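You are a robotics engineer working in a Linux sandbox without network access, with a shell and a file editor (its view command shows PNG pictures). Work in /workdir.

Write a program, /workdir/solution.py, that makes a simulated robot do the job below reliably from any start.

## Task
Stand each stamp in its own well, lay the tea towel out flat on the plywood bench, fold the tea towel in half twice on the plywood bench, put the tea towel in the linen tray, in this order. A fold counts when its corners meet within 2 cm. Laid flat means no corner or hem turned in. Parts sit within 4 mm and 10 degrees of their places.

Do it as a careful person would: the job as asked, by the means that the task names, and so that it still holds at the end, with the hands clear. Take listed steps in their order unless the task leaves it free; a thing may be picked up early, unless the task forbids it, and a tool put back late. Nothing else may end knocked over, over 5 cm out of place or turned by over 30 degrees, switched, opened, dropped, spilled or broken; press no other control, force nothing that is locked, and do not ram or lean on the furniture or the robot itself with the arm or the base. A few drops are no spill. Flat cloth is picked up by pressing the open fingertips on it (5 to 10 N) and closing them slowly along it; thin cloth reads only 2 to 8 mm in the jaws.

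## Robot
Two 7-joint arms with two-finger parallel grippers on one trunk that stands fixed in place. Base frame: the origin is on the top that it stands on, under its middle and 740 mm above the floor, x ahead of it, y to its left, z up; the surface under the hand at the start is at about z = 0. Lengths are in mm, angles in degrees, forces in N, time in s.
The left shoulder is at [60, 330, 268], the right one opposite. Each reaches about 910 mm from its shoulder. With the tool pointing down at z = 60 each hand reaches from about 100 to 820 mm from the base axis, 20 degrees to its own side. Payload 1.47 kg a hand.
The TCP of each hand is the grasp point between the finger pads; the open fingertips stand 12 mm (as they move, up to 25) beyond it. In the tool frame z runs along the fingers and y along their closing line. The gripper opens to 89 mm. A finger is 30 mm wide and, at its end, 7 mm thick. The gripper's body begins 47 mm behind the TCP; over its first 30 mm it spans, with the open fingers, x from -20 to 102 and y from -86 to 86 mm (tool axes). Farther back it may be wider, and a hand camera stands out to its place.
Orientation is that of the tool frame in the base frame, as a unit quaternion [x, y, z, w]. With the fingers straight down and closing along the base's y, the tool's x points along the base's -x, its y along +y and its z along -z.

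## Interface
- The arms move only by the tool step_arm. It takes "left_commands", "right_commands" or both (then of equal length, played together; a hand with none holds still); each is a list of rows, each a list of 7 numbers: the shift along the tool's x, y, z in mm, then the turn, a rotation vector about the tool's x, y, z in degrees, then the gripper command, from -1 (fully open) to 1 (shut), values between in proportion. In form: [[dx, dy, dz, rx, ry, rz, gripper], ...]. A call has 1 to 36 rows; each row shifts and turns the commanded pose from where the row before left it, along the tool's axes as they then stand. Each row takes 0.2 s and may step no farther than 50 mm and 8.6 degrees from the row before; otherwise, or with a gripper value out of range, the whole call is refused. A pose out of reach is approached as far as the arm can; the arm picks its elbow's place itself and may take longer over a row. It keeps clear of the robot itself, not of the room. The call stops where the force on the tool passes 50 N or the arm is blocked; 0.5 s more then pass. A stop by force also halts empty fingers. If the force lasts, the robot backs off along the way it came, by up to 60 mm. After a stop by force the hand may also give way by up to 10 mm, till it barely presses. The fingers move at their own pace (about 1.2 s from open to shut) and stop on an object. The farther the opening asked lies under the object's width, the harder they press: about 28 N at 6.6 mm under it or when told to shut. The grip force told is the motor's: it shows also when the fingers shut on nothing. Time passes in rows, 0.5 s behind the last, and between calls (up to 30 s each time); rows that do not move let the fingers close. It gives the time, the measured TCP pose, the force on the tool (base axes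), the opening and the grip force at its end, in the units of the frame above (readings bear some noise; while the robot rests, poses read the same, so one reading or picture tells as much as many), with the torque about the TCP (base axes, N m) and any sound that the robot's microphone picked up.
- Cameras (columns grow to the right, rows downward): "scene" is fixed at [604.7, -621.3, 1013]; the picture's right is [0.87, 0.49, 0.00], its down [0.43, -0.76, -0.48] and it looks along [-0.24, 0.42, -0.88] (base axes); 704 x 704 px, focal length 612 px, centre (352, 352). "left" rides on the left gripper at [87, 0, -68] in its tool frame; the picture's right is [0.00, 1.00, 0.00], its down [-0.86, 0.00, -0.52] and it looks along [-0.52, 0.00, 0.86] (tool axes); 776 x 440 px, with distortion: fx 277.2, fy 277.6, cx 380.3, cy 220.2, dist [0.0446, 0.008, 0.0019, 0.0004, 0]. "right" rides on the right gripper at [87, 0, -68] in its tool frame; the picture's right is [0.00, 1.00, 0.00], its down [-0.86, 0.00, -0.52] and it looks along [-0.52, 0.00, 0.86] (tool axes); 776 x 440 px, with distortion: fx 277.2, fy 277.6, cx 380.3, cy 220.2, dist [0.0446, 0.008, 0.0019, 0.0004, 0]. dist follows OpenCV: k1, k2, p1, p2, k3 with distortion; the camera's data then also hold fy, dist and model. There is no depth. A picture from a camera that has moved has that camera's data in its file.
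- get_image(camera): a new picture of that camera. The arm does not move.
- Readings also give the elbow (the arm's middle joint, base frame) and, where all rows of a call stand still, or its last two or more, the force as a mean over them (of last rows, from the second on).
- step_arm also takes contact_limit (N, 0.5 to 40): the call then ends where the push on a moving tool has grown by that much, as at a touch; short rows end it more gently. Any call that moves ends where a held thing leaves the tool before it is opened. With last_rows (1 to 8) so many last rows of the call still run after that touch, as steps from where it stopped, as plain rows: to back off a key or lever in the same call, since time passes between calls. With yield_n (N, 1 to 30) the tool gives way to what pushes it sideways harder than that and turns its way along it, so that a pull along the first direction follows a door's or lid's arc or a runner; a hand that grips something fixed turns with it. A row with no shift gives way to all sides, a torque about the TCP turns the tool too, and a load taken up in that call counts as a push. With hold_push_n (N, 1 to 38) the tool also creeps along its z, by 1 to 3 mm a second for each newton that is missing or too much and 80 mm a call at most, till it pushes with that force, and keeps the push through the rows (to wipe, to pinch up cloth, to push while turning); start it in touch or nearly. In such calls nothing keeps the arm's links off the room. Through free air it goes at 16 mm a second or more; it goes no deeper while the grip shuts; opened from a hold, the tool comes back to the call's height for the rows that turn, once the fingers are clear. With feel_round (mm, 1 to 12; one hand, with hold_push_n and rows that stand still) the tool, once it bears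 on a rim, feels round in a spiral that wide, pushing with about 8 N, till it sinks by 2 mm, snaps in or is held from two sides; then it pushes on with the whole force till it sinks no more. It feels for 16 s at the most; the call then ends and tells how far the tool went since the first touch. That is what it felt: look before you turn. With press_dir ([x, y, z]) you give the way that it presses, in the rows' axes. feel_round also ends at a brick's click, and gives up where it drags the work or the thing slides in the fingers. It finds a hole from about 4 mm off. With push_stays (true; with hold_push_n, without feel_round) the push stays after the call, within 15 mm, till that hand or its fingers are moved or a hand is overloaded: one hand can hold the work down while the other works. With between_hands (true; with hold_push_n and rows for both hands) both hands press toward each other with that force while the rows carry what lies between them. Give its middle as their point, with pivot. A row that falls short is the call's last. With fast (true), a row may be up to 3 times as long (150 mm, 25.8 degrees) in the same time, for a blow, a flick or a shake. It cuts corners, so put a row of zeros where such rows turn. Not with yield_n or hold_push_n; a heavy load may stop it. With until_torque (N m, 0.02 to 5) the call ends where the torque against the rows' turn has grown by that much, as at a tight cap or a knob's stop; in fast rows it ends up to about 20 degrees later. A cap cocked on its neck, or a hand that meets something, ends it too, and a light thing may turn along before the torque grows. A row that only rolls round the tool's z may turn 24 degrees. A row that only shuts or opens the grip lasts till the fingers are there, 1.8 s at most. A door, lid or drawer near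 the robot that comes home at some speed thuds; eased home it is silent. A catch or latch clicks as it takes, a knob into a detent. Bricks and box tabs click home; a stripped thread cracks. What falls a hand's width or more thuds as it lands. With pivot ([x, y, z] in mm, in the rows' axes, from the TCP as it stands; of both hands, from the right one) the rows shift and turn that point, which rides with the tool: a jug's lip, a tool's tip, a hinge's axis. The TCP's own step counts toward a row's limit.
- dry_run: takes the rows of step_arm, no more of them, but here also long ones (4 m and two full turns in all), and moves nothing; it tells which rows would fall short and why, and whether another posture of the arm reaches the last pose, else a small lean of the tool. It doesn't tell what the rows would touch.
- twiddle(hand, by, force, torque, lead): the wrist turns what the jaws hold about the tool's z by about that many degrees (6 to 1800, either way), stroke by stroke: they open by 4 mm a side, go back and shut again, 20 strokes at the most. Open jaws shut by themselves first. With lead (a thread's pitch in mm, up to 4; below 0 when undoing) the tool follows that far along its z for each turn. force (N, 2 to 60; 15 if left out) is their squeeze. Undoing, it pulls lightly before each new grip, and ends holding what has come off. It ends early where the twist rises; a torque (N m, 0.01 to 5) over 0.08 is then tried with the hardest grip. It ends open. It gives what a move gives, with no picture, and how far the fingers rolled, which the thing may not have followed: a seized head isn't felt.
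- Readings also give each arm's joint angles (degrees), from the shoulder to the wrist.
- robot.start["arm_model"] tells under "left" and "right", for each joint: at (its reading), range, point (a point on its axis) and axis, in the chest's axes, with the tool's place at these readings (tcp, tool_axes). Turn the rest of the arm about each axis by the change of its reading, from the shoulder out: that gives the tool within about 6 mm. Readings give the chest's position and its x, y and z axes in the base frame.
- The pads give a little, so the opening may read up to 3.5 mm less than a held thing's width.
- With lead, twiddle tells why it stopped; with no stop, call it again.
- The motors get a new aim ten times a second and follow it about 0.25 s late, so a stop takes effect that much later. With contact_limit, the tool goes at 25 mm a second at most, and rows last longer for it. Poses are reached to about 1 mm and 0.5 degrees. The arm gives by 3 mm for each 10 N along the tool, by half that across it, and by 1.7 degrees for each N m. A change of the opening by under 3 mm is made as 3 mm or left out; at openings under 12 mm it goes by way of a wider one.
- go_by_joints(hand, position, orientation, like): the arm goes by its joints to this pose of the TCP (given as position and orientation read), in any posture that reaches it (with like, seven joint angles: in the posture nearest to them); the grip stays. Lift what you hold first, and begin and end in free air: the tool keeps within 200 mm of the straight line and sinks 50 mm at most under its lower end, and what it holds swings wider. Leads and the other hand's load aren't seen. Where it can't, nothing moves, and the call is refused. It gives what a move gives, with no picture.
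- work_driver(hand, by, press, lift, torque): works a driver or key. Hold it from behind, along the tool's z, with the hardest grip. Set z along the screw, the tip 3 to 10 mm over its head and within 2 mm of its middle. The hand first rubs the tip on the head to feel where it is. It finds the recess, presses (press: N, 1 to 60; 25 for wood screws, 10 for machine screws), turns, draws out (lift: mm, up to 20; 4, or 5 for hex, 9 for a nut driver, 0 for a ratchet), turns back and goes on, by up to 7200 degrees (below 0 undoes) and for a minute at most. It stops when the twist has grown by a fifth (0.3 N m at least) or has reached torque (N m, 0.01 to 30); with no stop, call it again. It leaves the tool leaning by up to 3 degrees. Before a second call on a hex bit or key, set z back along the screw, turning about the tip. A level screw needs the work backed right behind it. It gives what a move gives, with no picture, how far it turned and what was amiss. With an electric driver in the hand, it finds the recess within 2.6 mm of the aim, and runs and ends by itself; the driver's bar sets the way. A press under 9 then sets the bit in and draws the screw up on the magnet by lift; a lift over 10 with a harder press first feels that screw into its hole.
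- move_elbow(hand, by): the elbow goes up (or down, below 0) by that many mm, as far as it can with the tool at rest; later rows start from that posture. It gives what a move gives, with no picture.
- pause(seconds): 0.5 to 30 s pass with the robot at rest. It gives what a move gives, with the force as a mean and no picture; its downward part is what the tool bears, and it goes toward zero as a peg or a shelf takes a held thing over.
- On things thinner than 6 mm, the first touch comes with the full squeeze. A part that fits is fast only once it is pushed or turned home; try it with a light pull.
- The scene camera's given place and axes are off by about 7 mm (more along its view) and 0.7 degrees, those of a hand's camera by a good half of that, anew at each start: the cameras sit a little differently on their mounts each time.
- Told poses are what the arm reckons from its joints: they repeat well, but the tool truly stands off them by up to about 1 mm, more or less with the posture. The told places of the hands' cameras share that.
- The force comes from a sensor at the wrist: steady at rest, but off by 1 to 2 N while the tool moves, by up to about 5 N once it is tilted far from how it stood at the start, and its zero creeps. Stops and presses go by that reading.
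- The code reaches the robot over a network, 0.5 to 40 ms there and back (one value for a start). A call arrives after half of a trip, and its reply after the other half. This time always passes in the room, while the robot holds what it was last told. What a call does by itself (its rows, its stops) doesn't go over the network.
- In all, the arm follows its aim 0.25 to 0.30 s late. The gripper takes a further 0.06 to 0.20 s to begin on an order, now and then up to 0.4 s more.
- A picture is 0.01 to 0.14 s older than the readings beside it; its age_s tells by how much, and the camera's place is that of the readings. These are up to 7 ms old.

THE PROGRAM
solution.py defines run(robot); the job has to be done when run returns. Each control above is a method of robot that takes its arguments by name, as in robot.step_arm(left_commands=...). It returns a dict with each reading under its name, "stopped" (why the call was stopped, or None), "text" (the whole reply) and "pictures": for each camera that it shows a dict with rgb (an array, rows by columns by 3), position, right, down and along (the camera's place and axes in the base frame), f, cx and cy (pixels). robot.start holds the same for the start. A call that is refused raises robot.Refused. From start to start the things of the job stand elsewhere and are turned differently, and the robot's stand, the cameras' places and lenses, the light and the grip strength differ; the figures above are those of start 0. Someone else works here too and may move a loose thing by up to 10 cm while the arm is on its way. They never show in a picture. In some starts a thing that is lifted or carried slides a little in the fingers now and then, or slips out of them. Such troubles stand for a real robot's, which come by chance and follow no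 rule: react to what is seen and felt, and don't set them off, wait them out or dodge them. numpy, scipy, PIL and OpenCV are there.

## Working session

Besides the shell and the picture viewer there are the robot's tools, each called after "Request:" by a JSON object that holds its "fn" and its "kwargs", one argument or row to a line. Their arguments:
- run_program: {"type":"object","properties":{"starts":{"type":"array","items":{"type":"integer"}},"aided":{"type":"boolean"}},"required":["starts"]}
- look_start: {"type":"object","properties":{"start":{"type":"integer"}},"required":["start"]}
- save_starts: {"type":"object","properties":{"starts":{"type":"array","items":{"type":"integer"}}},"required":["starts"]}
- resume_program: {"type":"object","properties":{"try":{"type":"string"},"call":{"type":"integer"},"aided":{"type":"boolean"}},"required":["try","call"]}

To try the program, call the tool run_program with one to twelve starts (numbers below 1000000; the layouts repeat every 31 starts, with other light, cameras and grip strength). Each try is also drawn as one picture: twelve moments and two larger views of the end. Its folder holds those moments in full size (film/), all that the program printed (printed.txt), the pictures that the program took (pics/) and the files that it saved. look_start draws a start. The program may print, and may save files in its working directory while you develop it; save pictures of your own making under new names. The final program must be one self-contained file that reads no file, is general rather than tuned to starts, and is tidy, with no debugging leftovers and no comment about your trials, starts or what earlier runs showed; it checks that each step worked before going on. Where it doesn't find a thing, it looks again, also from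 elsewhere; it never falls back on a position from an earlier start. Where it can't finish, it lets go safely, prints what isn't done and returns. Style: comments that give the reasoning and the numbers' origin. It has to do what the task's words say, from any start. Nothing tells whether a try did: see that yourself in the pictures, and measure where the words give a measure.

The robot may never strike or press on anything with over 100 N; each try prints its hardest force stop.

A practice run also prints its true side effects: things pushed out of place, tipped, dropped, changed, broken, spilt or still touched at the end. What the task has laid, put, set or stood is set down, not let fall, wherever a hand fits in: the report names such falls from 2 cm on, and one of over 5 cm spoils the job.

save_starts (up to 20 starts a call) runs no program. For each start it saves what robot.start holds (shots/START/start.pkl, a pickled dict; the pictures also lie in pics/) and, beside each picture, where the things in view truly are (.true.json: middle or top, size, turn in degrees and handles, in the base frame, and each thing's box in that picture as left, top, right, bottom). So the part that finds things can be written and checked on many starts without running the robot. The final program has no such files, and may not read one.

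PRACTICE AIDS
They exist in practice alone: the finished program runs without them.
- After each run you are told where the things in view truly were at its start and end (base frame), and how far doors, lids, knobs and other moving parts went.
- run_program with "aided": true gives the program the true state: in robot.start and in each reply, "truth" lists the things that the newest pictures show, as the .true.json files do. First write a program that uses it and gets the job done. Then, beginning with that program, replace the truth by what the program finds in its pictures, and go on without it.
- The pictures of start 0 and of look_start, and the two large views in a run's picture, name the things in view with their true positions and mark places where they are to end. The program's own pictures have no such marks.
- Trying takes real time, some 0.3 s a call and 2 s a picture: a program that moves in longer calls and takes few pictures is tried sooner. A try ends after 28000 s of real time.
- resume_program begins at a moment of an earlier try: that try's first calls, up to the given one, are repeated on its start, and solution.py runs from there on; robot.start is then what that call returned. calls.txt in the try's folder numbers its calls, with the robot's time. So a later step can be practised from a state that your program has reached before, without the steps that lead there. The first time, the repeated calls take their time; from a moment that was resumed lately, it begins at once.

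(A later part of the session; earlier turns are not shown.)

Request:
{"fn": "run_program", "kwargs": {
  "starts": [0,1,5,18,22,26,30,16,15,7,17,23],
  "aided": true
}}

```text
start 0: the program ran to its end; ended at 293 s after 129 calls; force stops 0; side effects: none; picture: runs/016_start0/film.png
truly, at the start (base frame, mm): round stamp middle [555.0, 492.0, 13.0], turned -3.0 degrees; square stamp middle [431.0, 268.0, 35.0], turned 16.0 degrees; triangle stamp middle [526.0, 335.0, 35.0], turned 90.0 degrees; hexagon stamp middle [458.0, 161.0, 26.0], turned 83.0 degrees; oblong stamp middle [484.0, 322.0, 35.0], turned 167.0 degrees; oval stamp middle [491.0, 250.0, 35.0], turned -142.0 degrees; diamond stamp middle [548.0, 260.0, 35.0], turned 2.0 degrees; pentagon stamp middle [474.0, 449.0, 26.0], turned -82.0 degrees; tea towel middle [419.0, -66.0, 10.0], its own corners [[573.0, -75.0, 1.0], [534.0, 15.0, 29.0], [273.0, -16.0, 1.0], [298.0, -122.0, 1.0]], 41% lying open; plywood bench top [186.0, -40.0, 0.0], turned 90.0 degrees; linen tray top [386.0, -426.0, 4.0], turned 111.0 degrees; stamp board middle [406.0, 305.0, 5.0], turned 90.0 degrees; stamp holder middle [336.0, 305.0, 18.0], turned 90.0 degrees
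truly, at the end (base frame, mm): round stamp middle [555.0, 492.0, 13.0], turned -3.0 degrees; square stamp middle [431.0, 268.0, 35.0], turned 16.0 degrees; triangle stamp middle [526.0, 335.0, 35.0], turned 90.0 degrees; hexagon stamp middle [458.0, 161.0, 26.0], turned 83.0 degrees; oblong stamp middle [484.0, 322.0, 35.0], turned 167.0 degrees; oval stamp middle [491.0, 250.0, 35.0], turned -142.0 degrees; diamond stamp middle [548.0, 260.0, 35.0], turned 2.0 degrees; pentagon stamp middle [474.0, 449.0, 26.0], turned -82.0 degrees; tea towel middle [386.0, -427.0, 14.0], its own corners [[248.0, -369.0, 26.0], [427.0, -520.0, 32.0], [273.0, -377.0, 5.0], [289.0, -364.0, 5.0]], 27% lying open; plywood bench top [186.0, -40.0, 0.0], turned 90.0 degrees; linen tray top [386.0, -426.0, 4.0], turned 111.0 degrees; stamp holder middle [336.0, 305.0, 18.0], turned 90.0 degrees; stamp board middle [406.0, 305.0, 5.0], turned 90.0 degrees; linen tray middle [386.0, -426.0, 13.0], turned 111.0 degrees
EXP F1 [217 335] [14, 15, 308, 313, 312, 309]
EXP F2 [244 177] [221, 7, 35, 196, 28, 188]
EXP T [234, 20, 46, 211, 33, 210]

start 1: the program ran to its end; ended at 226 s after 97 calls; force stops 0; side effects: none; picture: runs/016_start1/film.png
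truly, at the start (base frame, mm): round stamp middle [518.0, 496.0, 26.0], turned 115.0 degrees; square stamp middle [490.0, 279.0, 35.0], turned 107.0 degrees; triangle stamp middle [576.0, 385.0, 35.0], turned 90.0 degrees; hexagon stamp middle [581.0, 265.0, 35.0], turned 90.0 degrees; oblong stamp middle [505.0, 363.0, 35.0], turned 14.0 degrees; oval stamp middle [557.0, 205.0, 26.0], turned -67.0 degrees; diamond stamp middle [581.0, 325.0, 35.0], turned 90.0 degrees; pentagon stamp middle [483.0, 435.0, 35.0], turned -127.0 degrees; tea towel middle [384.0, 16.0, 12.0], its own corners [[527.0, 66.0, 1.0], [458.0, 139.0, 35.0], [224.0, 19.0, 1.0], [292.0, -79.0, 1.0]], 40% lying open; plywood bench top [236.0, 10.0, 0.0], turned 90.0 degrees; linen tray top [459.0, -359.0, 4.0], turned 115.0 degrees; stamp holder middle [386.0, 355.0, 18.0], turned 90.0 degrees; stamp board middle [456.0, 355.0, 5.0], turned 90.0 degrees
truly, at the end (base frame, mm): round stamp middle [518.0, 496.0, 26.0], turned 115.0 degrees; square stamp middle [490.0, 279.0, 35.0], turned 107.0 degrees; triangle stamp middle [576.0, 385.0, 35.0], turned 90.0 degrees; hexagon stamp middle [581.0, 265.0, 35.0], turned 90.0 degrees; oblong stamp middle [505.0, 363.0, 35.0], turned 14.0 degrees; oval stamp middle [555.0, 215.0, 26.0], turned -64.0 degrees; diamond stamp middle [581.0, 325.0, 35.0], turned 90.0 degrees; pentagon stamp middle [483.0, 435.0, 35.0], turned -127.0 degrees; tea towel middle [489.0, 133.0, 5.0], its own corners [[613.0, 184.0, 1.0], [601.0, 184.0, 3.0], [606.0, 203.0, 10.0], [585.0, 187.0, 19.0]], 27% lying open; plywood bench top [236.0, 10.0, 0.0], turned 90.0 degrees; linen tray top [459.0, -359.0, 4.0], turned 115.0 degrees; stamp holder middle [386.0, 355.0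, 18.0], turned 90.0 degrees; stamp board middle [456.0, 355.0, 5.0], turned 90.0 degrees
EXP F1 [223 334] [12, 17, 310, 299, 301, 308]
EXP trouble the right arm fell short

start 5: the program ran to its end; ended at 354 s after 154 calls; force stops 0; side effects: none; picture: runs/016_start5/film.png
truly, at the start (base frame, mm): round stamp middle [561.0, 356.0, 35.0], turned 11.0 degrees; square stamp middle [461.0, 275.0, 35.0], turned 90.0 degrees; triangle stamp middle [439.0, 337.0, 35.0], turned -145.0 degrees; hexagon stamp middle [531.0, 215.0, 35.0], turned 90.0 degrees; oblong stamp middle [443.0, 382.0, 35.0], turned -92.0 degrees; oval stamp middle [483.0, 209.0, 35.0], turned -147.0 degrees; diamond stamp middle [531.0, 275.0, 35.0], turned 90.0 degrees; pentagon stamp middle [413.0, 486.0, 11.0], turned 14.0 degrees; tea towel middle [413.0, -81.0, 12.0], its own corners [[562.0, -60.0, 1.0], [517.0, 16.0, 30.0], [260.0, -38.0, 1.0], [300.0, -143.0, 1.0]], 42% lying open; linen tray top [386.0, -414.0, 4.0], turned 78.0 degrees; stamp board middle [406.0, 305.0, 5.0], turned 90.0 degrees; stamp holder middle [336.0, 305.0, 18.0], turned 90.0 degrees; linen tray middle [386.0, -414.0, 13.0], turned 78.0 degrees
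truly, at the end (base frame, mm): round stamp middle [561.0, 356.0, 35.0], turned 11.0 degrees; square stamp middle [461.0, 275.0, 35.0], turned 90.0 degrees; triangle stamp middle [439.0, 337.0, 35.0], turned -145.0 degrees; hexagon stamp middle [531.0, 215.0, 35.0], turned 90.0 degrees; oblong stamp middle [443.0, 382.0, 35.0], turned -92.0 degrees; oval stamp middle [483.0, 209.0, 35.0], turned -147.0 degrees; diamond stamp middle [531.0, 275.0, 35.0], turned 90.0 degrees; pentagon stamp middle [413.0, 486.0, 11.0], turned 14.0 degrees; tea towel middle [388.0, -415.0, 12.0], its own corners [[271.0, -327.0, 5.0], [299.0, -329.0, 22.0], [285.0, -323.0, 8.0], [432.0, -529.0, 18.0]], 27% lying open; plywood bench top [186.0, -40.0, 0.0], turned 90.0 degrees; linen tray top [386.0, -414.0, 4.0], turned 78.0 degrees; stamp holder middle [336.0, 305.0, 18.0], turned 90.0 degrees; stamp board middle [406.0, 305.0, 5.0], turned 90.0 degrees; linen tray middle [386.0, -414.0, 13.0], turned 78.0 degrees
EXP F1 [217 330] [66, 21, 305, 288, 294, 299]
EXP F2 [207 205] [60, 238, 255, 41, 20, 211]
EXP T [32, 253, 258, 20, 14, 240]

start 18: the program ran to its end; ended at 284 s after 121 calls; force stops 0; side effects: none; picture: runs/016_start18/film.png
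truly, at the start (base frame, mm): round stamp middle [497.0, 478.0, 35.0], turned -24.0 degrees; square stamp middle [417.0, 257.0, 35.0], turned -81.0 degrees; triangle stamp middle [476.0, 385.0, 35.0], turned 90.0 degrees; hexagon stamp middle [497.0, 199.0, 26.0], turned 132.0 degrees; oblong stamp middle [406.0, 374.0, 35.0], turned 170.0 degrees; oval stamp middle [397.0, 210.0, 26.0], turned 91.0 degrees; diamond stamp middle [476.0, 287.0, 35.0], turned -119.0 degrees; pentagon stamp middle [409.0, 447.0, 35.0], turned 90.0 degrees; tea towel middle [305.0, -7.0, 13.0], its own corners [[455.0, -4.0, 1.0], [418.0, 79.0, 29.0], [155.0, 42.0, 1.0], [188.0, -67.0, 1.0]], 40% lying open; plywood bench top [136.0, 10.0, 0.0], turned 90.0 degrees; linen tray top [315.0, -377.0, 4.0], turned 101.0 degrees; stamp holder middle [286.0, 355.0, 18.0], turned 90.0 degrees; stamp board middle [356.0, 355.0, 5.0], turned 90.0 degrees
truly, at the end (base frame, mm): round stamp middle [497.0, 478.0, 35.0], turned -24.0 degrees; square stamp middle [417.0, 257.0, 35.0], turned -81.0 degrees; triangle stamp middle [476.0, 385.0, 35.0], turned 90.0 degrees; hexagon stamp middle [497.0, 199.0, 26.0], turned 132.0 degrees; oblong stamp middle [406.0, 374.0, 35.0], turned 170.0 degrees; oval stamp middle [397.0, 210.0, 26.0], turned 91.0 degrees; diamond stamp middle [476.0, 287.0, 35.0], turned -119.0 degrees; pentagon stamp middle [409.0, 447.0, 35.0], turned 90.0 degrees; tea towel middle [332.0, -388.0, 14.0], its own corners [[438.0, -287.0, 20.0], [421.0, -279.0, 17.0], [441.0, -325.0, 5.0], [290.0, -392.0, 11.0]], 28% lying open; plywood bench top [136.0, 10.0, 0.0], turned 90.0 degrees; linen tray top [315.0, -377.0, 4.0], turned 101.0 degrees; stamp board middle [356.0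, 355.0, 5.0], turned 90.0 degrees; stamp holder middle [286.0, 355.0, 18.0], turned 90.0 degrees; linen tray middle [315.0, -377.0, 13.0], turned 101.0 degrees
EXP F1 [223 334] [14, 8, 311, 311, 318, 304]
EXP F2 [234 181] [13, 10, 38, 49, 37, 49]
EXP T [19, 165, 181, 51, 40, 173]

start 22: the program ran to its end; ended at 343 s after 159 calls; force stops 0; side effects: none; picture: runs/016_start22/film.png
truly, at the start (base frame, mm): round stamp middle [581.0, 445.0, 35.0], turned 90.0 degrees; square stamp middle [516.0, 307.0, 35.0], turned -120.0 degrees; triangle stamp middle [576.0, 385.0, 35.0], turned 90.0 degrees; hexagon stamp middle [581.0, 265.0, 35.0], turned 90.0 degrees; oblong stamp middle [484.0, 420.0, 35.0], turned 46.0 degrees; oval stamp middle [545.0, 204.0, 11.0], turned -47.0 degrees; diamond stamp middle [589.0, 200.0, 26.0], turned -133.0 degrees; pentagon stamp middle [508.0, 543.0, 11.0], turned 2.0 degrees; tea towel middle [377.0, -24.0, 10.0], its own corners [[529.0, -21.0, 1.0], [486.0, 59.0, 30.0], [228.0, 20.0, 1.0], [261.0, -89.0, 1.0]], 42% lying open; linen tray top [410.0, -373.0, 4.0], turned 80.0 degrees; stamp holder middle [386.0, 355.0, 18.0], turned 90.0 degrees; stamp board middle [456.0, 355.0, 5.0], turned 90.0 degrees
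truly, at the end (base frame, mm): round stamp middle [581.0, 445.0, 35.0], turned 90.0 degrees; square stamp middle [516.0, 307.0, 35.0], turned -120.0 degrees; triangle stamp middle [576.0, 385.0, 35.0], turned 90.0 degrees; hexagon stamp middle [581.0, 265.0, 35.0], turned 90.0 degrees; oblong stamp middle [484.0, 420.0, 35.0], turned 46.0 degrees; oval stamp middle [545.0, 204.0, 11.0], turned -47.0 degrees; diamond stamp middle [589.0, 200.0, 26.0], turned -133.0 degrees; pentagon stamp middle [508.0, 543.0, 11.0], turned 2.0 degrees; tea towel middle [413.0, -383.0, 11.0], its own corners [[300.0, -290.0, 5.0], [320.0, -294.0, 15.0], [336.0, -288.0, 14.0], [437.0, -482.0, 5.0]], 27% lying open; plywood bench top [236.0, 10.0, 0.0], turned 90.0 degrees; linen tray top [410.0, -373.0, 4.0], turned 80.0 degrees; stamp holder middle [386.0, 355.0, 18.0], turned 90.0 degrees; stamp board middle [456.0, 355.0, 5.0], turned 90.0 degrees; linen tray middle [410.0, -373.0, 13.0], turned 80.0 degrees
EXP F1 [219 332] [25, 15, 309, 310, 314, 305]
EXP F2 [220 199] [16, 226, 231, 22, 28, 219]
EXP T [22, 218, 235, 17, 37, 221]

start 26: the program ran to its end; ended at 130 s after 51 calls; force stops 0; side effects: none; picture: runs/016_start26/film.png
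truly, at the start (base frame, mm): round stamp middle [558.0, 509.0, 13.0], turned 35.0 degrees; square stamp middle [424.0, 255.0, 35.0], turned -14.0 degrees; triangle stamp middle [552.0, 355.0, 35.0], turned 91.0 degrees; hexagon stamp middle [531.0, 215.0, 35.0], turned 90.0 degrees; oblong stamp middle [431.0, 322.0, 35.0], turned 4.0 degrees; oval stamp middle [451.0, 208.0, 35.0], turned 92.0 degrees; diamond stamp middle [544.0, 151.0, 26.0], turned -143.0 degrees; pentagon stamp middle [452.0, 379.0, 35.0], turned -146.0 degrees; tea towel middle [377.0, -91.0, 10.0], its own corners [[528.0, -85.0, 1.0], [484.0, -12.0, 29.0], [226.0, -45.0, 1.0], [260.0, -155.0, 1.0]], 42% lying open; plywood bench top [186.0, -40.0, 0.0], turned 90.0 degrees; linen tray top [357.0, -434.0, 4.0], turned 97.0 degrees; stamp board middle [406.0, 305.0, 5.0], turned 90.0 degrees; stamp holder middle [336.0, 305.0, 18.0], turned 90.0 degrees
truly, at the end (base frame, mm): round stamp middle [558.0, 509.0, 13.0], turned 35.0 degrees; square stamp middle [424.0, 255.0, 35.0], turned -14.0 degrees; triangle stamp middle [552.0, 355.0, 35.0], turned 91.0 degrees; hexagon stamp middle [531.0, 215.0, 35.0], turned 90.0 degrees; oblong stamp middle [431.0, 322.0, 35.0], turned 4.0 degrees; oval stamp middle [451.0, 208.0, 35.0], turned 92.0 degrees; diamond stamp middle [544.0, 151.0, 26.0], turned -143.0 degrees; pentagon stamp middle [452.0, 379.0, 35.0], turned -146.0 degrees; tea towel middle [394.0, -57.0, 2.0], its own corners [[341.0, 114.0, 7.0], [579.0, 90.0, 1.0], [592.0, -210.0, 1.0], [345.0, -193.0, 2.0]], 77% lying open; plywood bench top [186.0, -40.0, 0.0], turned 90.0 degrees; linen tray top [357.0, -434.0, 4.0], turned 97.0 degrees; linen tray middle [357.0, -434.0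, 13.0], turned 97.0 degrees

start 30: the program ran to its end; ended at 304 s after 135 calls; force stops 0; side effects: none; picture: runs/016_start30/film.png
truly, at the start (base frame, mm): round stamp middle [549.0, 384.0, 35.0], turned 105.0 degrees; square stamp middle [478.0, 261.0, 35.0], turned -155.0 degrees; triangle stamp middle [576.0, 335.0, 35.0], turned 90.0 degrees; hexagon stamp middle [546.0, 115.0, 13.0], turned -14.0 degrees; oblong stamp middle [513.0, 323.0, 35.0], turned -170.0 degrees; oval stamp middle [471.0, 164.0, 26.0], turned 77.0 degrees; diamond stamp middle [579.0, 251.0, 35.0], turned 57.0 degrees; pentagon stamp middle [491.0, 381.0, 35.0], turned 63.0 degrees; tea towel middle [392.0, -80.0, 11.0], its own corners [[541.0, -60.0, 1.0], [494.0, 16.0, 29.0], [239.0, -47.0, 1.0], [283.0, -151.0, 1.0]], 42% lying open; plywood bench top [236.0, -40.0, 0.0], turned 90.0 degrees; linen tray top [447.0, -416.0, 4.0], turned 101.0 degrees; stamp holder middle [386.0, 305.0, 18.0], turned 90.0 degrees; stamp board middle [456.0, 305.0, 5.0], turned 90.0 degrees
truly, at the end (base frame, mm): round stamp middle [549.0, 384.0, 35.0], turned 105.0 degrees; square stamp middle [478.0, 261.0, 35.0], turned -155.0 degrees; triangle stamp middle [576.0, 335.0, 35.0], turned 90.0 degrees; hexagon stamp middle [546.0, 115.0, 13.0], turned -14.0 degrees; oblong stamp middle [513.0, 323.0, 35.0], turned -170.0 degrees; oval stamp middle [471.0, 164.0, 26.0], turned 77.0 degrees; diamond stamp middle [579.0, 251.0, 35.0], turned 57.0 degrees; pentagon stamp middle [491.0, 381.0, 35.0], turned 63.0 degrees; tea towel middle [447.0, -414.0, 10.0], its own corners [[319.0, -376.0, 5.0], [349.0, -368.0, 7.0], [327.0, -387.0, 18.0], [337.0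, -355.0, 5.0]], 27% lying open; plywood bench top [236.0, -40.0, 0.0], turned 90.0 degrees; linen tray top [447.0, -416.0, 4.0], turned 101.0 degrees; stamp holder middle [386.0, 305.0, 18.0], turned 90.0 degrees; stamp board middle [456.0, 305.0, 5.0], turned 90.0 degrees; linen tray middle [447.0, -416.0, 13.0], turned 101.0 degrees
EXP F1 [219 330] [25, 34, 296, 310, 305, 303]
EXP F2 [228 173] [22, 42, 53, 12, 13, 32]
EXP T [31, 35, 27, 31, 18, 17]

start 16: the program ran to its end; ended at 303 s after 127 calls; force stops 0; side effects: none; picture: runs/016_start16/film.png
truly, at the start (base frame, mm): round stamp middle [499.0, 248.0, 35.0], turned 170.0 degrees; square stamp middle [487.0, 167.0, 35.0], turned -49.0 degrees; triangle stamp middle [543.0, 445.0, 26.0], turned -36.0 degrees; hexagon stamp middle [585.0, 133.0, 35.0], turned 12.0 degrees; oblong stamp middle [565.0, 283.0, 35.0], turned -105.0 degrees; oval stamp middle [528.0, 108.0, 26.0], turned 132.0 degrees; diamond stamp middle [581.0, 225.0, 35.0], turned 90.0 degrees; pentagon stamp middle [503.0, 295.0, 35.0], turned 175.0 degrees; tea towel middle [391.0, -99.0, 12.0], its own corners [[552.0, -70.0, 1.0], [483.0, 11.0, 35.0], [230.0, -67.0, 1.0], [286.0, -173.0, 1.0]], 41% lying open; plywood bench top [236.0, -90.0, 0.0], turned 90.0 degrees; linen tray top [458.0, -445.0, 4.0], turned 104.0 degrees; stamp holder middle [386.0, 255.0, 18.0], turned 90.0 degrees; stamp board middle [456.0, 255.0, 5.0], turned 90.0 degrees
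truly, at the end (base frame, mm): round stamp middle [499.0, 248.0, 35.0], turned 170.0 degrees; square stamp middle [487.0, 167.0, 35.0], turned -49.0 degrees; triangle stamp middle [543.0, 445.0, 26.0], turned -36.0 degrees; hexagon stamp middle [585.0, 133.0, 35.0], turned 12.0 degrees; oblong stamp middle [565.0, 283.0, 35.0], turned -105.0 degrees; oval stamp middle [530.0, 115.0, 26.0], turned 124.0 degrees; diamond stamp middle [581.0, 225.0, 35.0], turned 90.0 degrees; pentagon stamp middle [503.0, 295.0, 35.0], turned 175.0 degrees; tea towel middle [450.0, -444.0, 10.0], its own corners [[554.0, -352.0, 6.0], [540.0, -345.0, 6.0], [537.0, -327.0, 14.0], [421.0, -521.0, 28.0]], 27% lying open; plywood bench top [236.0, -90.0, 0.0], turned 90.0 degrees; linen tray top [458.0, -445.0, 4.0], turned 104.0 degrees; stamp holder middle [386.0, 255.0, 18.0], turned 90.0 degrees; stamp board middle [456.0, 255.0, 5.0], turned 90.0 degrees; linen tray middle [458.0, -445.0, 13.0], turned 104.0 degrees
EXP F1 [229 330] [6, 36, 311, 292, 297, 306]
EXP F2 [234 144] [3, 192, 210, 41, 44, 207]
EXP T [15, 226, 216, 19, 31, 213]

start 15: the program ran to its end; ended at 331 s after 135 calls; force stops 0; side effects: none; picture: runs/016_start15/film.png
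truly, at the start (base frame, mm): round stamp middle [594.0, 451.0, 13.0], turned 2.0 degrees; square stamp middle [491.0, 213.0, 35.0], turned 67.0 degrees; triangle stamp middle [496.0, 295.0, 35.0], turned 7.0 degrees; hexagon stamp middle [581.0, 165.0, 35.0], turned 90.0 degrees; oblong stamp middle [490.0, 396.0, 26.0], turned 101.0 degrees; oval stamp middle [553.0, 83.0, 11.0], turned 83.0 degrees; diamond stamp middle [581.0, 225.0, 35.0], turned 90.0 degrees; pentagon stamp middle [558.0, 310.0, 35.0], turned -45.0 degrees; tea towel middle [460.0, -93.0, 10.0], its own corners [[611.0, -100.0, 1.0], [576.0, -7.0, 31.0], [314.0, -38.0, 1.0], [340.0, -149.0, 1.0]], 41% lying open; plywood bench top [236.0, -90.0, 0.0], turned 90.0 degrees; linen tray top [441.0, -463.0, 4.0], turned 106.0 degrees; stamp holder middle [386.0, 255.0, 18.0], turned 90.0 degrees; stamp board middle [456.0, 255.0, 5.0], turned 90.0 degrees
truly, at the end (base frame, mm): round stamp middle [594.0, 451.0, 13.0], turned 2.0 degrees; square stamp middle [491.0, 213.0, 35.0], turned 67.0 degrees; triangle stamp middle [496.0, 295.0, 35.0], turned 7.0 degrees; hexagon stamp middle [581.0, 165.0, 35.0], turned 90.0 degrees; oblong stamp middle [490.0, 396.0, 26.0], turned 101.0 degrees; oval stamp middle [553.0, 83.0, 11.0], turned 83.0 degrees; diamond stamp middle [581.0, 225.0, 35.0], turned 90.0 degrees; pentagon stamp middle [558.0, 310.0, 35.0], turned -45.0 degrees; tea towel middle [400.0, -445.0, 23.0], its own corners [[490.0, -542.0, 10.0], [352.0, -393.0, 12.0], [247.0, -428.0, 21.0], [262.0, -435.0, 21.0]], 20% lying open; plywood bench top [236.0, -90.0, 0.0], turned 90.0 degrees; linen tray top [441.0, -463.0, 4.0], turned 106.0 degrees; stamp holder middle [386.0, 255.0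, 18.0], turned 90.0 degrees; stamp board middle [456.0, 255.0, 5.0], turned 90.0 degrees; linen tray middle [441.0, -463.0, 13.0], turned 106.0 degrees
EXP F1 [222 339] [36, 8, 305, 299, 301, 303]
EXP F2 [226 217] [245, 10, 230, 63, 229, 53]
EXP T [203, 16, 252, 111, 268, 99]

start 7: the program ran to its end; ended at 204 s after 88 calls; force stops 0; side effects: none; picture: runs/016_start7/film.png
truly, at the start (base frame, mm): round stamp middle [562.0, 399.0, 13.0], turned 62.0 degrees; square stamp middle [515.0, 110.0, 35.0], turned -85.0 degrees; triangle stamp middle [576.0, 235.0, 35.0], turned 90.0 degrees; hexagon stamp middle [581.0, 115.0, 35.0], turned 90.0 degrees; oblong stamp middle [525.0, 234.0, 35.0], turned -130.0 degrees; oval stamp middle [511.0, 57.0, 26.0], turned 104.0 degrees; diamond stamp middle [581.0, 175.0, 35.0], turned 90.0 degrees; pentagon stamp middle [509.0, 297.0, 35.0], turned 90.0 degrees; tea towel middle [373.0, -159.0, 12.0], its own corners [[527.0, -160.0, 1.0], [484.0, -75.0, 29.0], [223.0, -107.0, 1.0], [256.0, -214.0, 1.0]], 41% lying open; plywood bench top [236.0, -140.0, 0.0], turned 90.0 degrees; linen tray top [483.0, -491.0, 4.0], turned 95.0 degrees; stamp holder middle [386.0, 205.0, 18.0], turned 90.0 degrees; stamp board middle [456.0, 205.0, 5.0], turned 90.0 degrees; linen tray middle [483.0, -491.0, 13.0], turned 95.0 degrees
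truly, at the end (base frame, mm): round stamp middle [562.0, 399.0, 13.0], turned 62.0 degrees; square stamp middle [515.0, 110.0, 35.0], turned -85.0 degrees; triangle stamp middle [576.0, 235.0, 35.0], turned 90.0 degrees; hexagon stamp middle [581.0, 115.0, 35.0], turned 90.0 degrees; oblong stamp middle [525.0, 234.0, 35.0], turned -130.0 degrees; oval stamp middle [511.0, 57.0, 26.0], turned 104.0 degrees; diamond stamp middle [581.0, 175.0, 35.0], turned 90.0 degrees; pentagon stamp middle [509.0, 297.0, 35.0], turned 90.0 degrees; tea towel middle [349.0, -158.0, 1.0], its own corners [[564.0, -333.0, 1.0], [137.0, -300.0, 16.0], [147.0, 10.0, 15.0], [574.0, -23.0, 1.0]], 100% lying open; plywood bench top [236.0, -140.0, 0.0], turned 90.0 degrees; linen tray top [483.0, -491.0, 4.0], turned 95.0 degrees; stamp holder middle [386.0, 205.0, 18.0], turned 90.0 degrees; stamp board middle [456.0, 205.0, 5.0], turned 90.0 degrees; linen tray middle [483.0, -491.0, 13.0], turned 95.0 degrees
EXP trouble the left arm fell short

start 17: the program ran to its end; ended at 272 s after 118 calls; force stops 0; side effects: none; picture: runs/016_start17/film.png
truly, at the start (base frame, mm): round stamp middle [558.0, 288.0, 35.0], turned 86.0 degrees; square stamp middle [580.0, 96.0, 35.0], turned 111.0 degrees; triangle stamp middle [576.0, 235.0, 35.0], turned 90.0 degrees; hexagon stamp middle [523.0, 44.0, 26.0], turned 26.0 degrees; oblong stamp middle [511.0, 240.0, 35.0], turned 90.0 degrees; oval stamp middle [522.0, 111.0, 35.0], turned 0.0 degrees; diamond stamp middle [567.0, 179.0, 35.0], turned -60.0 degrees; pentagon stamp middle [511.0, 285.0, 35.0], turned 89.0 degrees; tea towel middle [395.0, -147.0, 11.0], its own corners [[545.0, -127.0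, 1.0], [492.0, -44.0, 37.0], [242.0, -115.0, 1.0], [285.0, -222.0, 1.0]], 41% lying open; plywood bench top [236.0, -140.0, 0.0], turned 90.0 degrees; linen tray top [437.0, -484.0, 4.0], turned 89.0 degrees; stamp holder middle [386.0, 205.0, 18.0], turned 90.0 degrees; stamp board middle [456.0, 205.0, 5.0], turned 90.0 degrees
truly, at the end (base frame, mm): round stamp middle [558.0, 288.0, 35.0], turned 86.0 degrees; square stamp middle [580.0, 96.0, 35.0], turned 111.0 degrees; triangle stamp middle [576.0, 235.0, 35.0], turned 90.0 degrees; hexagon stamp middle [523.0, 44.0, 26.0], turned 26.0 degrees; oblong stamp middle [511.0, 240.0, 35.0], turned 90.0 degrees; oval stamp middle [522.0, 111.0, 35.0], turned 0.0 degrees; diamond stamp middle [567.0, 179.0, 35.0], turned -60.0 degrees; pentagon stamp middle [511.0, 285.0, 35.0], turned 89.0 degrees; tea towel middle [364.0, -152.0, 3.0], its own corners [[255.0, -310.0, 7.0], [279.0, -309.0, 18.0], [260.0, -2.0, 18.0], [261.0, -4.0, 1.0]], 51% lying open; plywood bench top [236.0, -140.0, 0.0], turned 90.0 degrees; linen tray top [437.0, -484.0, 4.0], turned 89.0 degrees; linen tray middle [437.0, -484.0, 13.0], turned 89.0 degrees
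EXP F1 [222 338] [26, 17, 306, 307, 308, 306]
EXP trouble the left arm fell short

start 23: the program ran to its end; ended at 169 s after 68 calls; force stops 0; side effects: none; picture: runs/016_start23/film.png
truly, at the start (base frame, mm): round stamp middle [554.0, 322.0, 35.0], turned 136.0 degrees; square stamp middle [470.0, 164.0, 35.0], turned -173.0 degrees; triangle stamp middle [526.0, 235.0, 35.0], turned 90.0 degrees; hexagon stamp middle [531.0, 115.0, 35.0], turned 90.0 degrees; oblong stamp middle [504.0, 277.0, 35.0], turned -96.0 degrees; oval stamp middle [534.0, 51.0, 26.0], turned 98.0 degrees; diamond stamp middle [424.0, 58.0, 26.0], turned -109.0 degrees; pentagon stamp middle [453.0, 285.0, 35.0], turned 7.0 degrees; tea towel middle [336.0, -171.0, 12.0], its own corners [[497.0, -185.0, 1.0], [451.0, -94.0, 35.0], [189.0, -92.0, 1.0], [213.0, -217.0, 1.0]], 41% lying open; plywood bench top [186.0, -140.0, 0.0], turned 90.0 degrees; linen tray top [358.0, -465.0, 4.0], turned 92.0 degrees; stamp holder middle [336.0, 205.0, 18.0], turned 90.0 degrees; stamp board middle [406.0, 205.0, 5.0], turned 90.0 degrees; linen tray middle [358.0, -465.0, 13.0], turned 92.0 degrees
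truly, at the end (base frame, mm): round stamp middle [554.0, 322.0, 35.0], turned 136.0 degrees; square stamp middle [470.0, 164.0, 35.0], turned -173.0 degrees; triangle stamp middle [526.0, 235.0, 35.0], turned 90.0 degrees; hexagon stamp middle [531.0, 115.0, 35.0], turned 90.0 degrees; oblong stamp middle [504.0, 277.0, 35.0], turned -96.0 degrees; oval stamp middle [534.0, 51.0, 26.0], turned 98.0 degrees; diamond stamp middle [424.0, 58.0, 26.0], turned -109.0 degrees; pentagon stamp middle [453.0, 285.0, 35.0], turned 7.0 degrees; tea towel middle [298.0, -169.0, 2.0], its own corners [[505.0, -347.0, 1.0], [168.0, -288.0, 3.0], [163.0, -8.0, 3.0], [512.0, -41.0, 10.0]], 90% lying open; plywood bench top [186.0, -140.0, 0.0], turned 90.0 degrees; linen tray top [358.0, -465.0, 4.0], turned 92.0 degrees; linen tray middle [358.0, -465.0, 13.0], turned 92.0 degrees
```

```bash
cd /workdir; wc -l src/*.py x2/*.py; cat src/00_head.py src/05_debug.py src/10_geom.py
```

```text
     3 src/00_head.py
    36 src/05_debug.py
   101 src/10_geom.py
   166 src/20_view.py
   140 src/30_holder.py
   240 src/40_stamp.py
   181 src/50_arms.py
   389 src/60_stamps.py
   254 src/70_towel.py
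   388 src/80_fold.py
    21 src/90_main.py
   120 x2/cloth.py
    10 x2/e1.py
    25 x2/e2.py
    65 x2/e3.py
    93 x2/e4.py
     3 x2/ident.py
  2235 total
import cv2
import numpy as np
from scipy.spatial.transform import Rotation
import pickle, time  #DBG
np.set_printoptions(precision=1, suppress=True, linewidth=200)  #DBG
LOG, NOTES, TRUTH = [], [], {}  #DBG
def note(*a): NOTES.append(" ".join(map(str, a)))  #DBG
def say(*a): note(*a); print(*a)  #DBG
def remember(**k): LOG[-1].update(k)  #DBG
def picture(arms, c): arms.robot.get_image(camera=c)  #DBG
def trace(arms, hands): note("     t", arms.now["time"], "#%d" % arms.robot.calls, *["%s%s w%s F%s E%s" % (h[0], np.round(arms.pose(h)[:6], 1).tolist(), arms.width(h), arms.force(h).tolist(), np.int32(arms.now[h + "_elbow"]).tolist()) for h in hands], arms.now["stopped"] or "")  #DBG
def compare(s):  #DBG
    t = TRUTH.get(NAMES[s.k] + " stamp")  #DBG
    if t: note("  truth", NAMES[s.k], s.point([-5.25 * (s.k == 2), 0, 26]) - t["centre"], t["tilt"], round(s.tilt), round(nearest(bearing(s.axes[:, 0]) - t["yaw"] - [0, 0, 30, 30, 90, 90, 90, -18][s.k], 0, SYMMETRY[s.k]), 1))  #DBG
class Spy:  #DBG
    def __init__(self, r): self.r, self.start, self.Refused, self.calls, self.last = r, r.start, r.Refused, 0, r.start  #DBG
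    def __getattr__(self, name):  #DBG
        def call(**k):  #DBG
            self.calls += 1  #DBG
            out = getattr(self.r, name)(**k)  #DBG
            if name == "get_image":  #DBG
                T = {t["name"]: t for t in out.get("truth") or []}  #DBG
                TRUTH.update(T)  #DBG
                pic = dict(out["pictures"][k["camera"]])  #DBG
                pic["rgb"] = cv2.imencode(".png", np.ascontiguousarray(pic["rgb"]), [cv2.IMWRITE_PNG_COMPRESSION, 1])[1]  #DBG
                LOG.append(dict(cam=k["camera"], pic=pic, truth=T, call=self.calls, now={a: b for a, b in self.last.items() if a not in ("pictures", "truth", "arm_model")}))  #DBG
                note("     pic", len(LOG) - 1, k["camera"])  #DBG
            elif name != "dry_run": self.last = out  #DBG
            return out  #DBG
        return call  #DBG
    def save(self):  #DBG
        pickle.dump(LOG, open("log.pkl", "wb")); open("notes.txt", "w").write("\n".join(NOTES) + "\n")  #DBG
X = dict(bite=[0, 17, 20, 0, 28], scoop=[0, 4.5, 7, 0, 12], sweep=18, carry="spine", flips=0)  #DBG
def tw(tag, **k):  #DBG
    t = TRUTH.get("tea towel"); remember(tag=tag, **k); note("  TRUTH", tag, t and (t["lies_open"], t["top_z"], np.int32(t["own_corners"]).tolist()))  #DBG
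def snap(arms, tag, cam): picture(arms, cam); tw(tag)  #DBG
def gaps():  #DBG
    t = TRUTH.get("tea towel")  #DBG
    if t: c = np.array(t["own_corners"]); return [int(np.linalg.norm(c[i] - c[j])) for i, j in ((0, 1), (2, 3), (0, 3), (1, 2), (0, 2), (1, 3))]  #DBG


# ---------------------------------------------------------------- geometry

def unit(v):
    v = np.asarray(v, float)
    return v / np.maximum(np.linalg.norm(v, axis=-1, keepdims=True), 1e-9)


def heading(deg):
    return np.array([np.cos(np.radians(deg)), np.sin(np.radians(deg))])


def bearing(v):
    return float(np.degrees(np.arctan2(v[1], v[0])))


def nearest(angle, to, period=360.0):
    """The angle, shifted by whole periods, that lies nearest to another."""
    return to + (angle - to + period / 2) % period - period / 2


def turned(points, deg):
    c, s = heading(deg)
    return np.asarray(points, float) @ np.array([[c, s], [-s, c]])


def at_height(points, z):
    points = np.asarray(points, float)
    return np.concatenate([points, np.broadcast_to(z, points.shape[:-1])[..., None]], -1)


def spin(vector):
    """Rotation matrix of a rotation vector in degrees."""
    return cv2.Rodrigues(np.radians(np.asarray(vector, float)))[0]


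def ring(count, rx, ry, first=0.0):
    a = np.radians(first + np.arange(count) * 360.0 / count)
    return np.stack([rx * np.cos(a), ry * np.sin(a)], -1)


def rectangle(length, width):
    return np.array([[1, 1], [-1, 1], [-1, -1], [1, -1]]) * [length / 2, width / 2]


def grown(polygon, by):
    """A convex, counter-clockwise polygon with every side moved outward."""
    side = unit(np.roll(polygon, -1, 0) - polygon)
    after = np.stack([side[:, 1], -side[:, 0]], -1)
    before = np.roll(after, 1, 0)
    return polygon + by * (after + before) / (1 + (after * before).sum(1, keepdims=True))


def along_edges(starts, ends, step):
    """Points about a step apart on straight edges: points, directions, edge numbers."""
    counts = np.maximum(1, np.round(np.linalg.norm(ends - starts, axis=1) / step)).astype(int)
    edge = np.repeat(np.arange(len(counts)), counts)
    share = (np.arange(len(edge)) - (np.cumsum(counts) - counts)[edge] + 0.5) / counts[edge]
    span = (ends - starts)[edge]
    return starts[edge] + share[:, None] * span, unit(span), edge


def outline(polygon, step):
    return along_edges(polygon, np.roll(polygon, -1, 0), step)[:2]


def box_distance(points, box):
    """Distance from points to a box (middle, yaw, size) seen from above; below 0 inside it."""
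    middle, yaw, size = box
    over = np.abs(turned(np.asarray(points)[..., :2] - middle, -yaw)) - np.asarray(size) / 2
    return np.linalg.norm(np.maximum(over, 0), axis=-1) + np.minimum(over.max(-1), 0)


def within(points, polygon, margin=0.0):
    """Which points lie in a convex, counter-clockwise polygon that has grown by `margin`."""
    side = unit(np.roll(polygon, -1, 0) - polygon)
    offset = points[..., None, :] - polygon
    return (offset[..., 0] * side[:, 1] - offset[..., 1] * side[:, 0]).max(-1) < margin


def hull_of(points):
    """Numbers of the points that form their convex hull, counter-clockwise."""
    return cv2.convexHull(np.float32(points), returnPoints=False).ravel()


def crossing(origins, directions):
    """The point nearest to several rays."""
    flat = [np.eye(3) - np.outer(d, d) for d in directions]
    return np.linalg.lstsq(np.concatenate(flat), np.concatenate([f @ o for f, o in zip(flat, origins)]),
                           rcond=None)[0]


def solve(residuals, start, rounds=3):
    """Gauss-Newton on a few parameters that are all of the order of mm and degrees."""
    x = np.array(start, float)
    for _ in range(rounds):
        r = residuals(x)
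        jacobian = np.stack([(residuals(x + 0.01 * e) - r) / 0.01 for e in np.eye(len(x))], 1)
        x -= np.linalg.solve(jacobian.T @ jacobian + 1e-4 * np.eye(len(x)), jacobian.T @ r)
    return x
```

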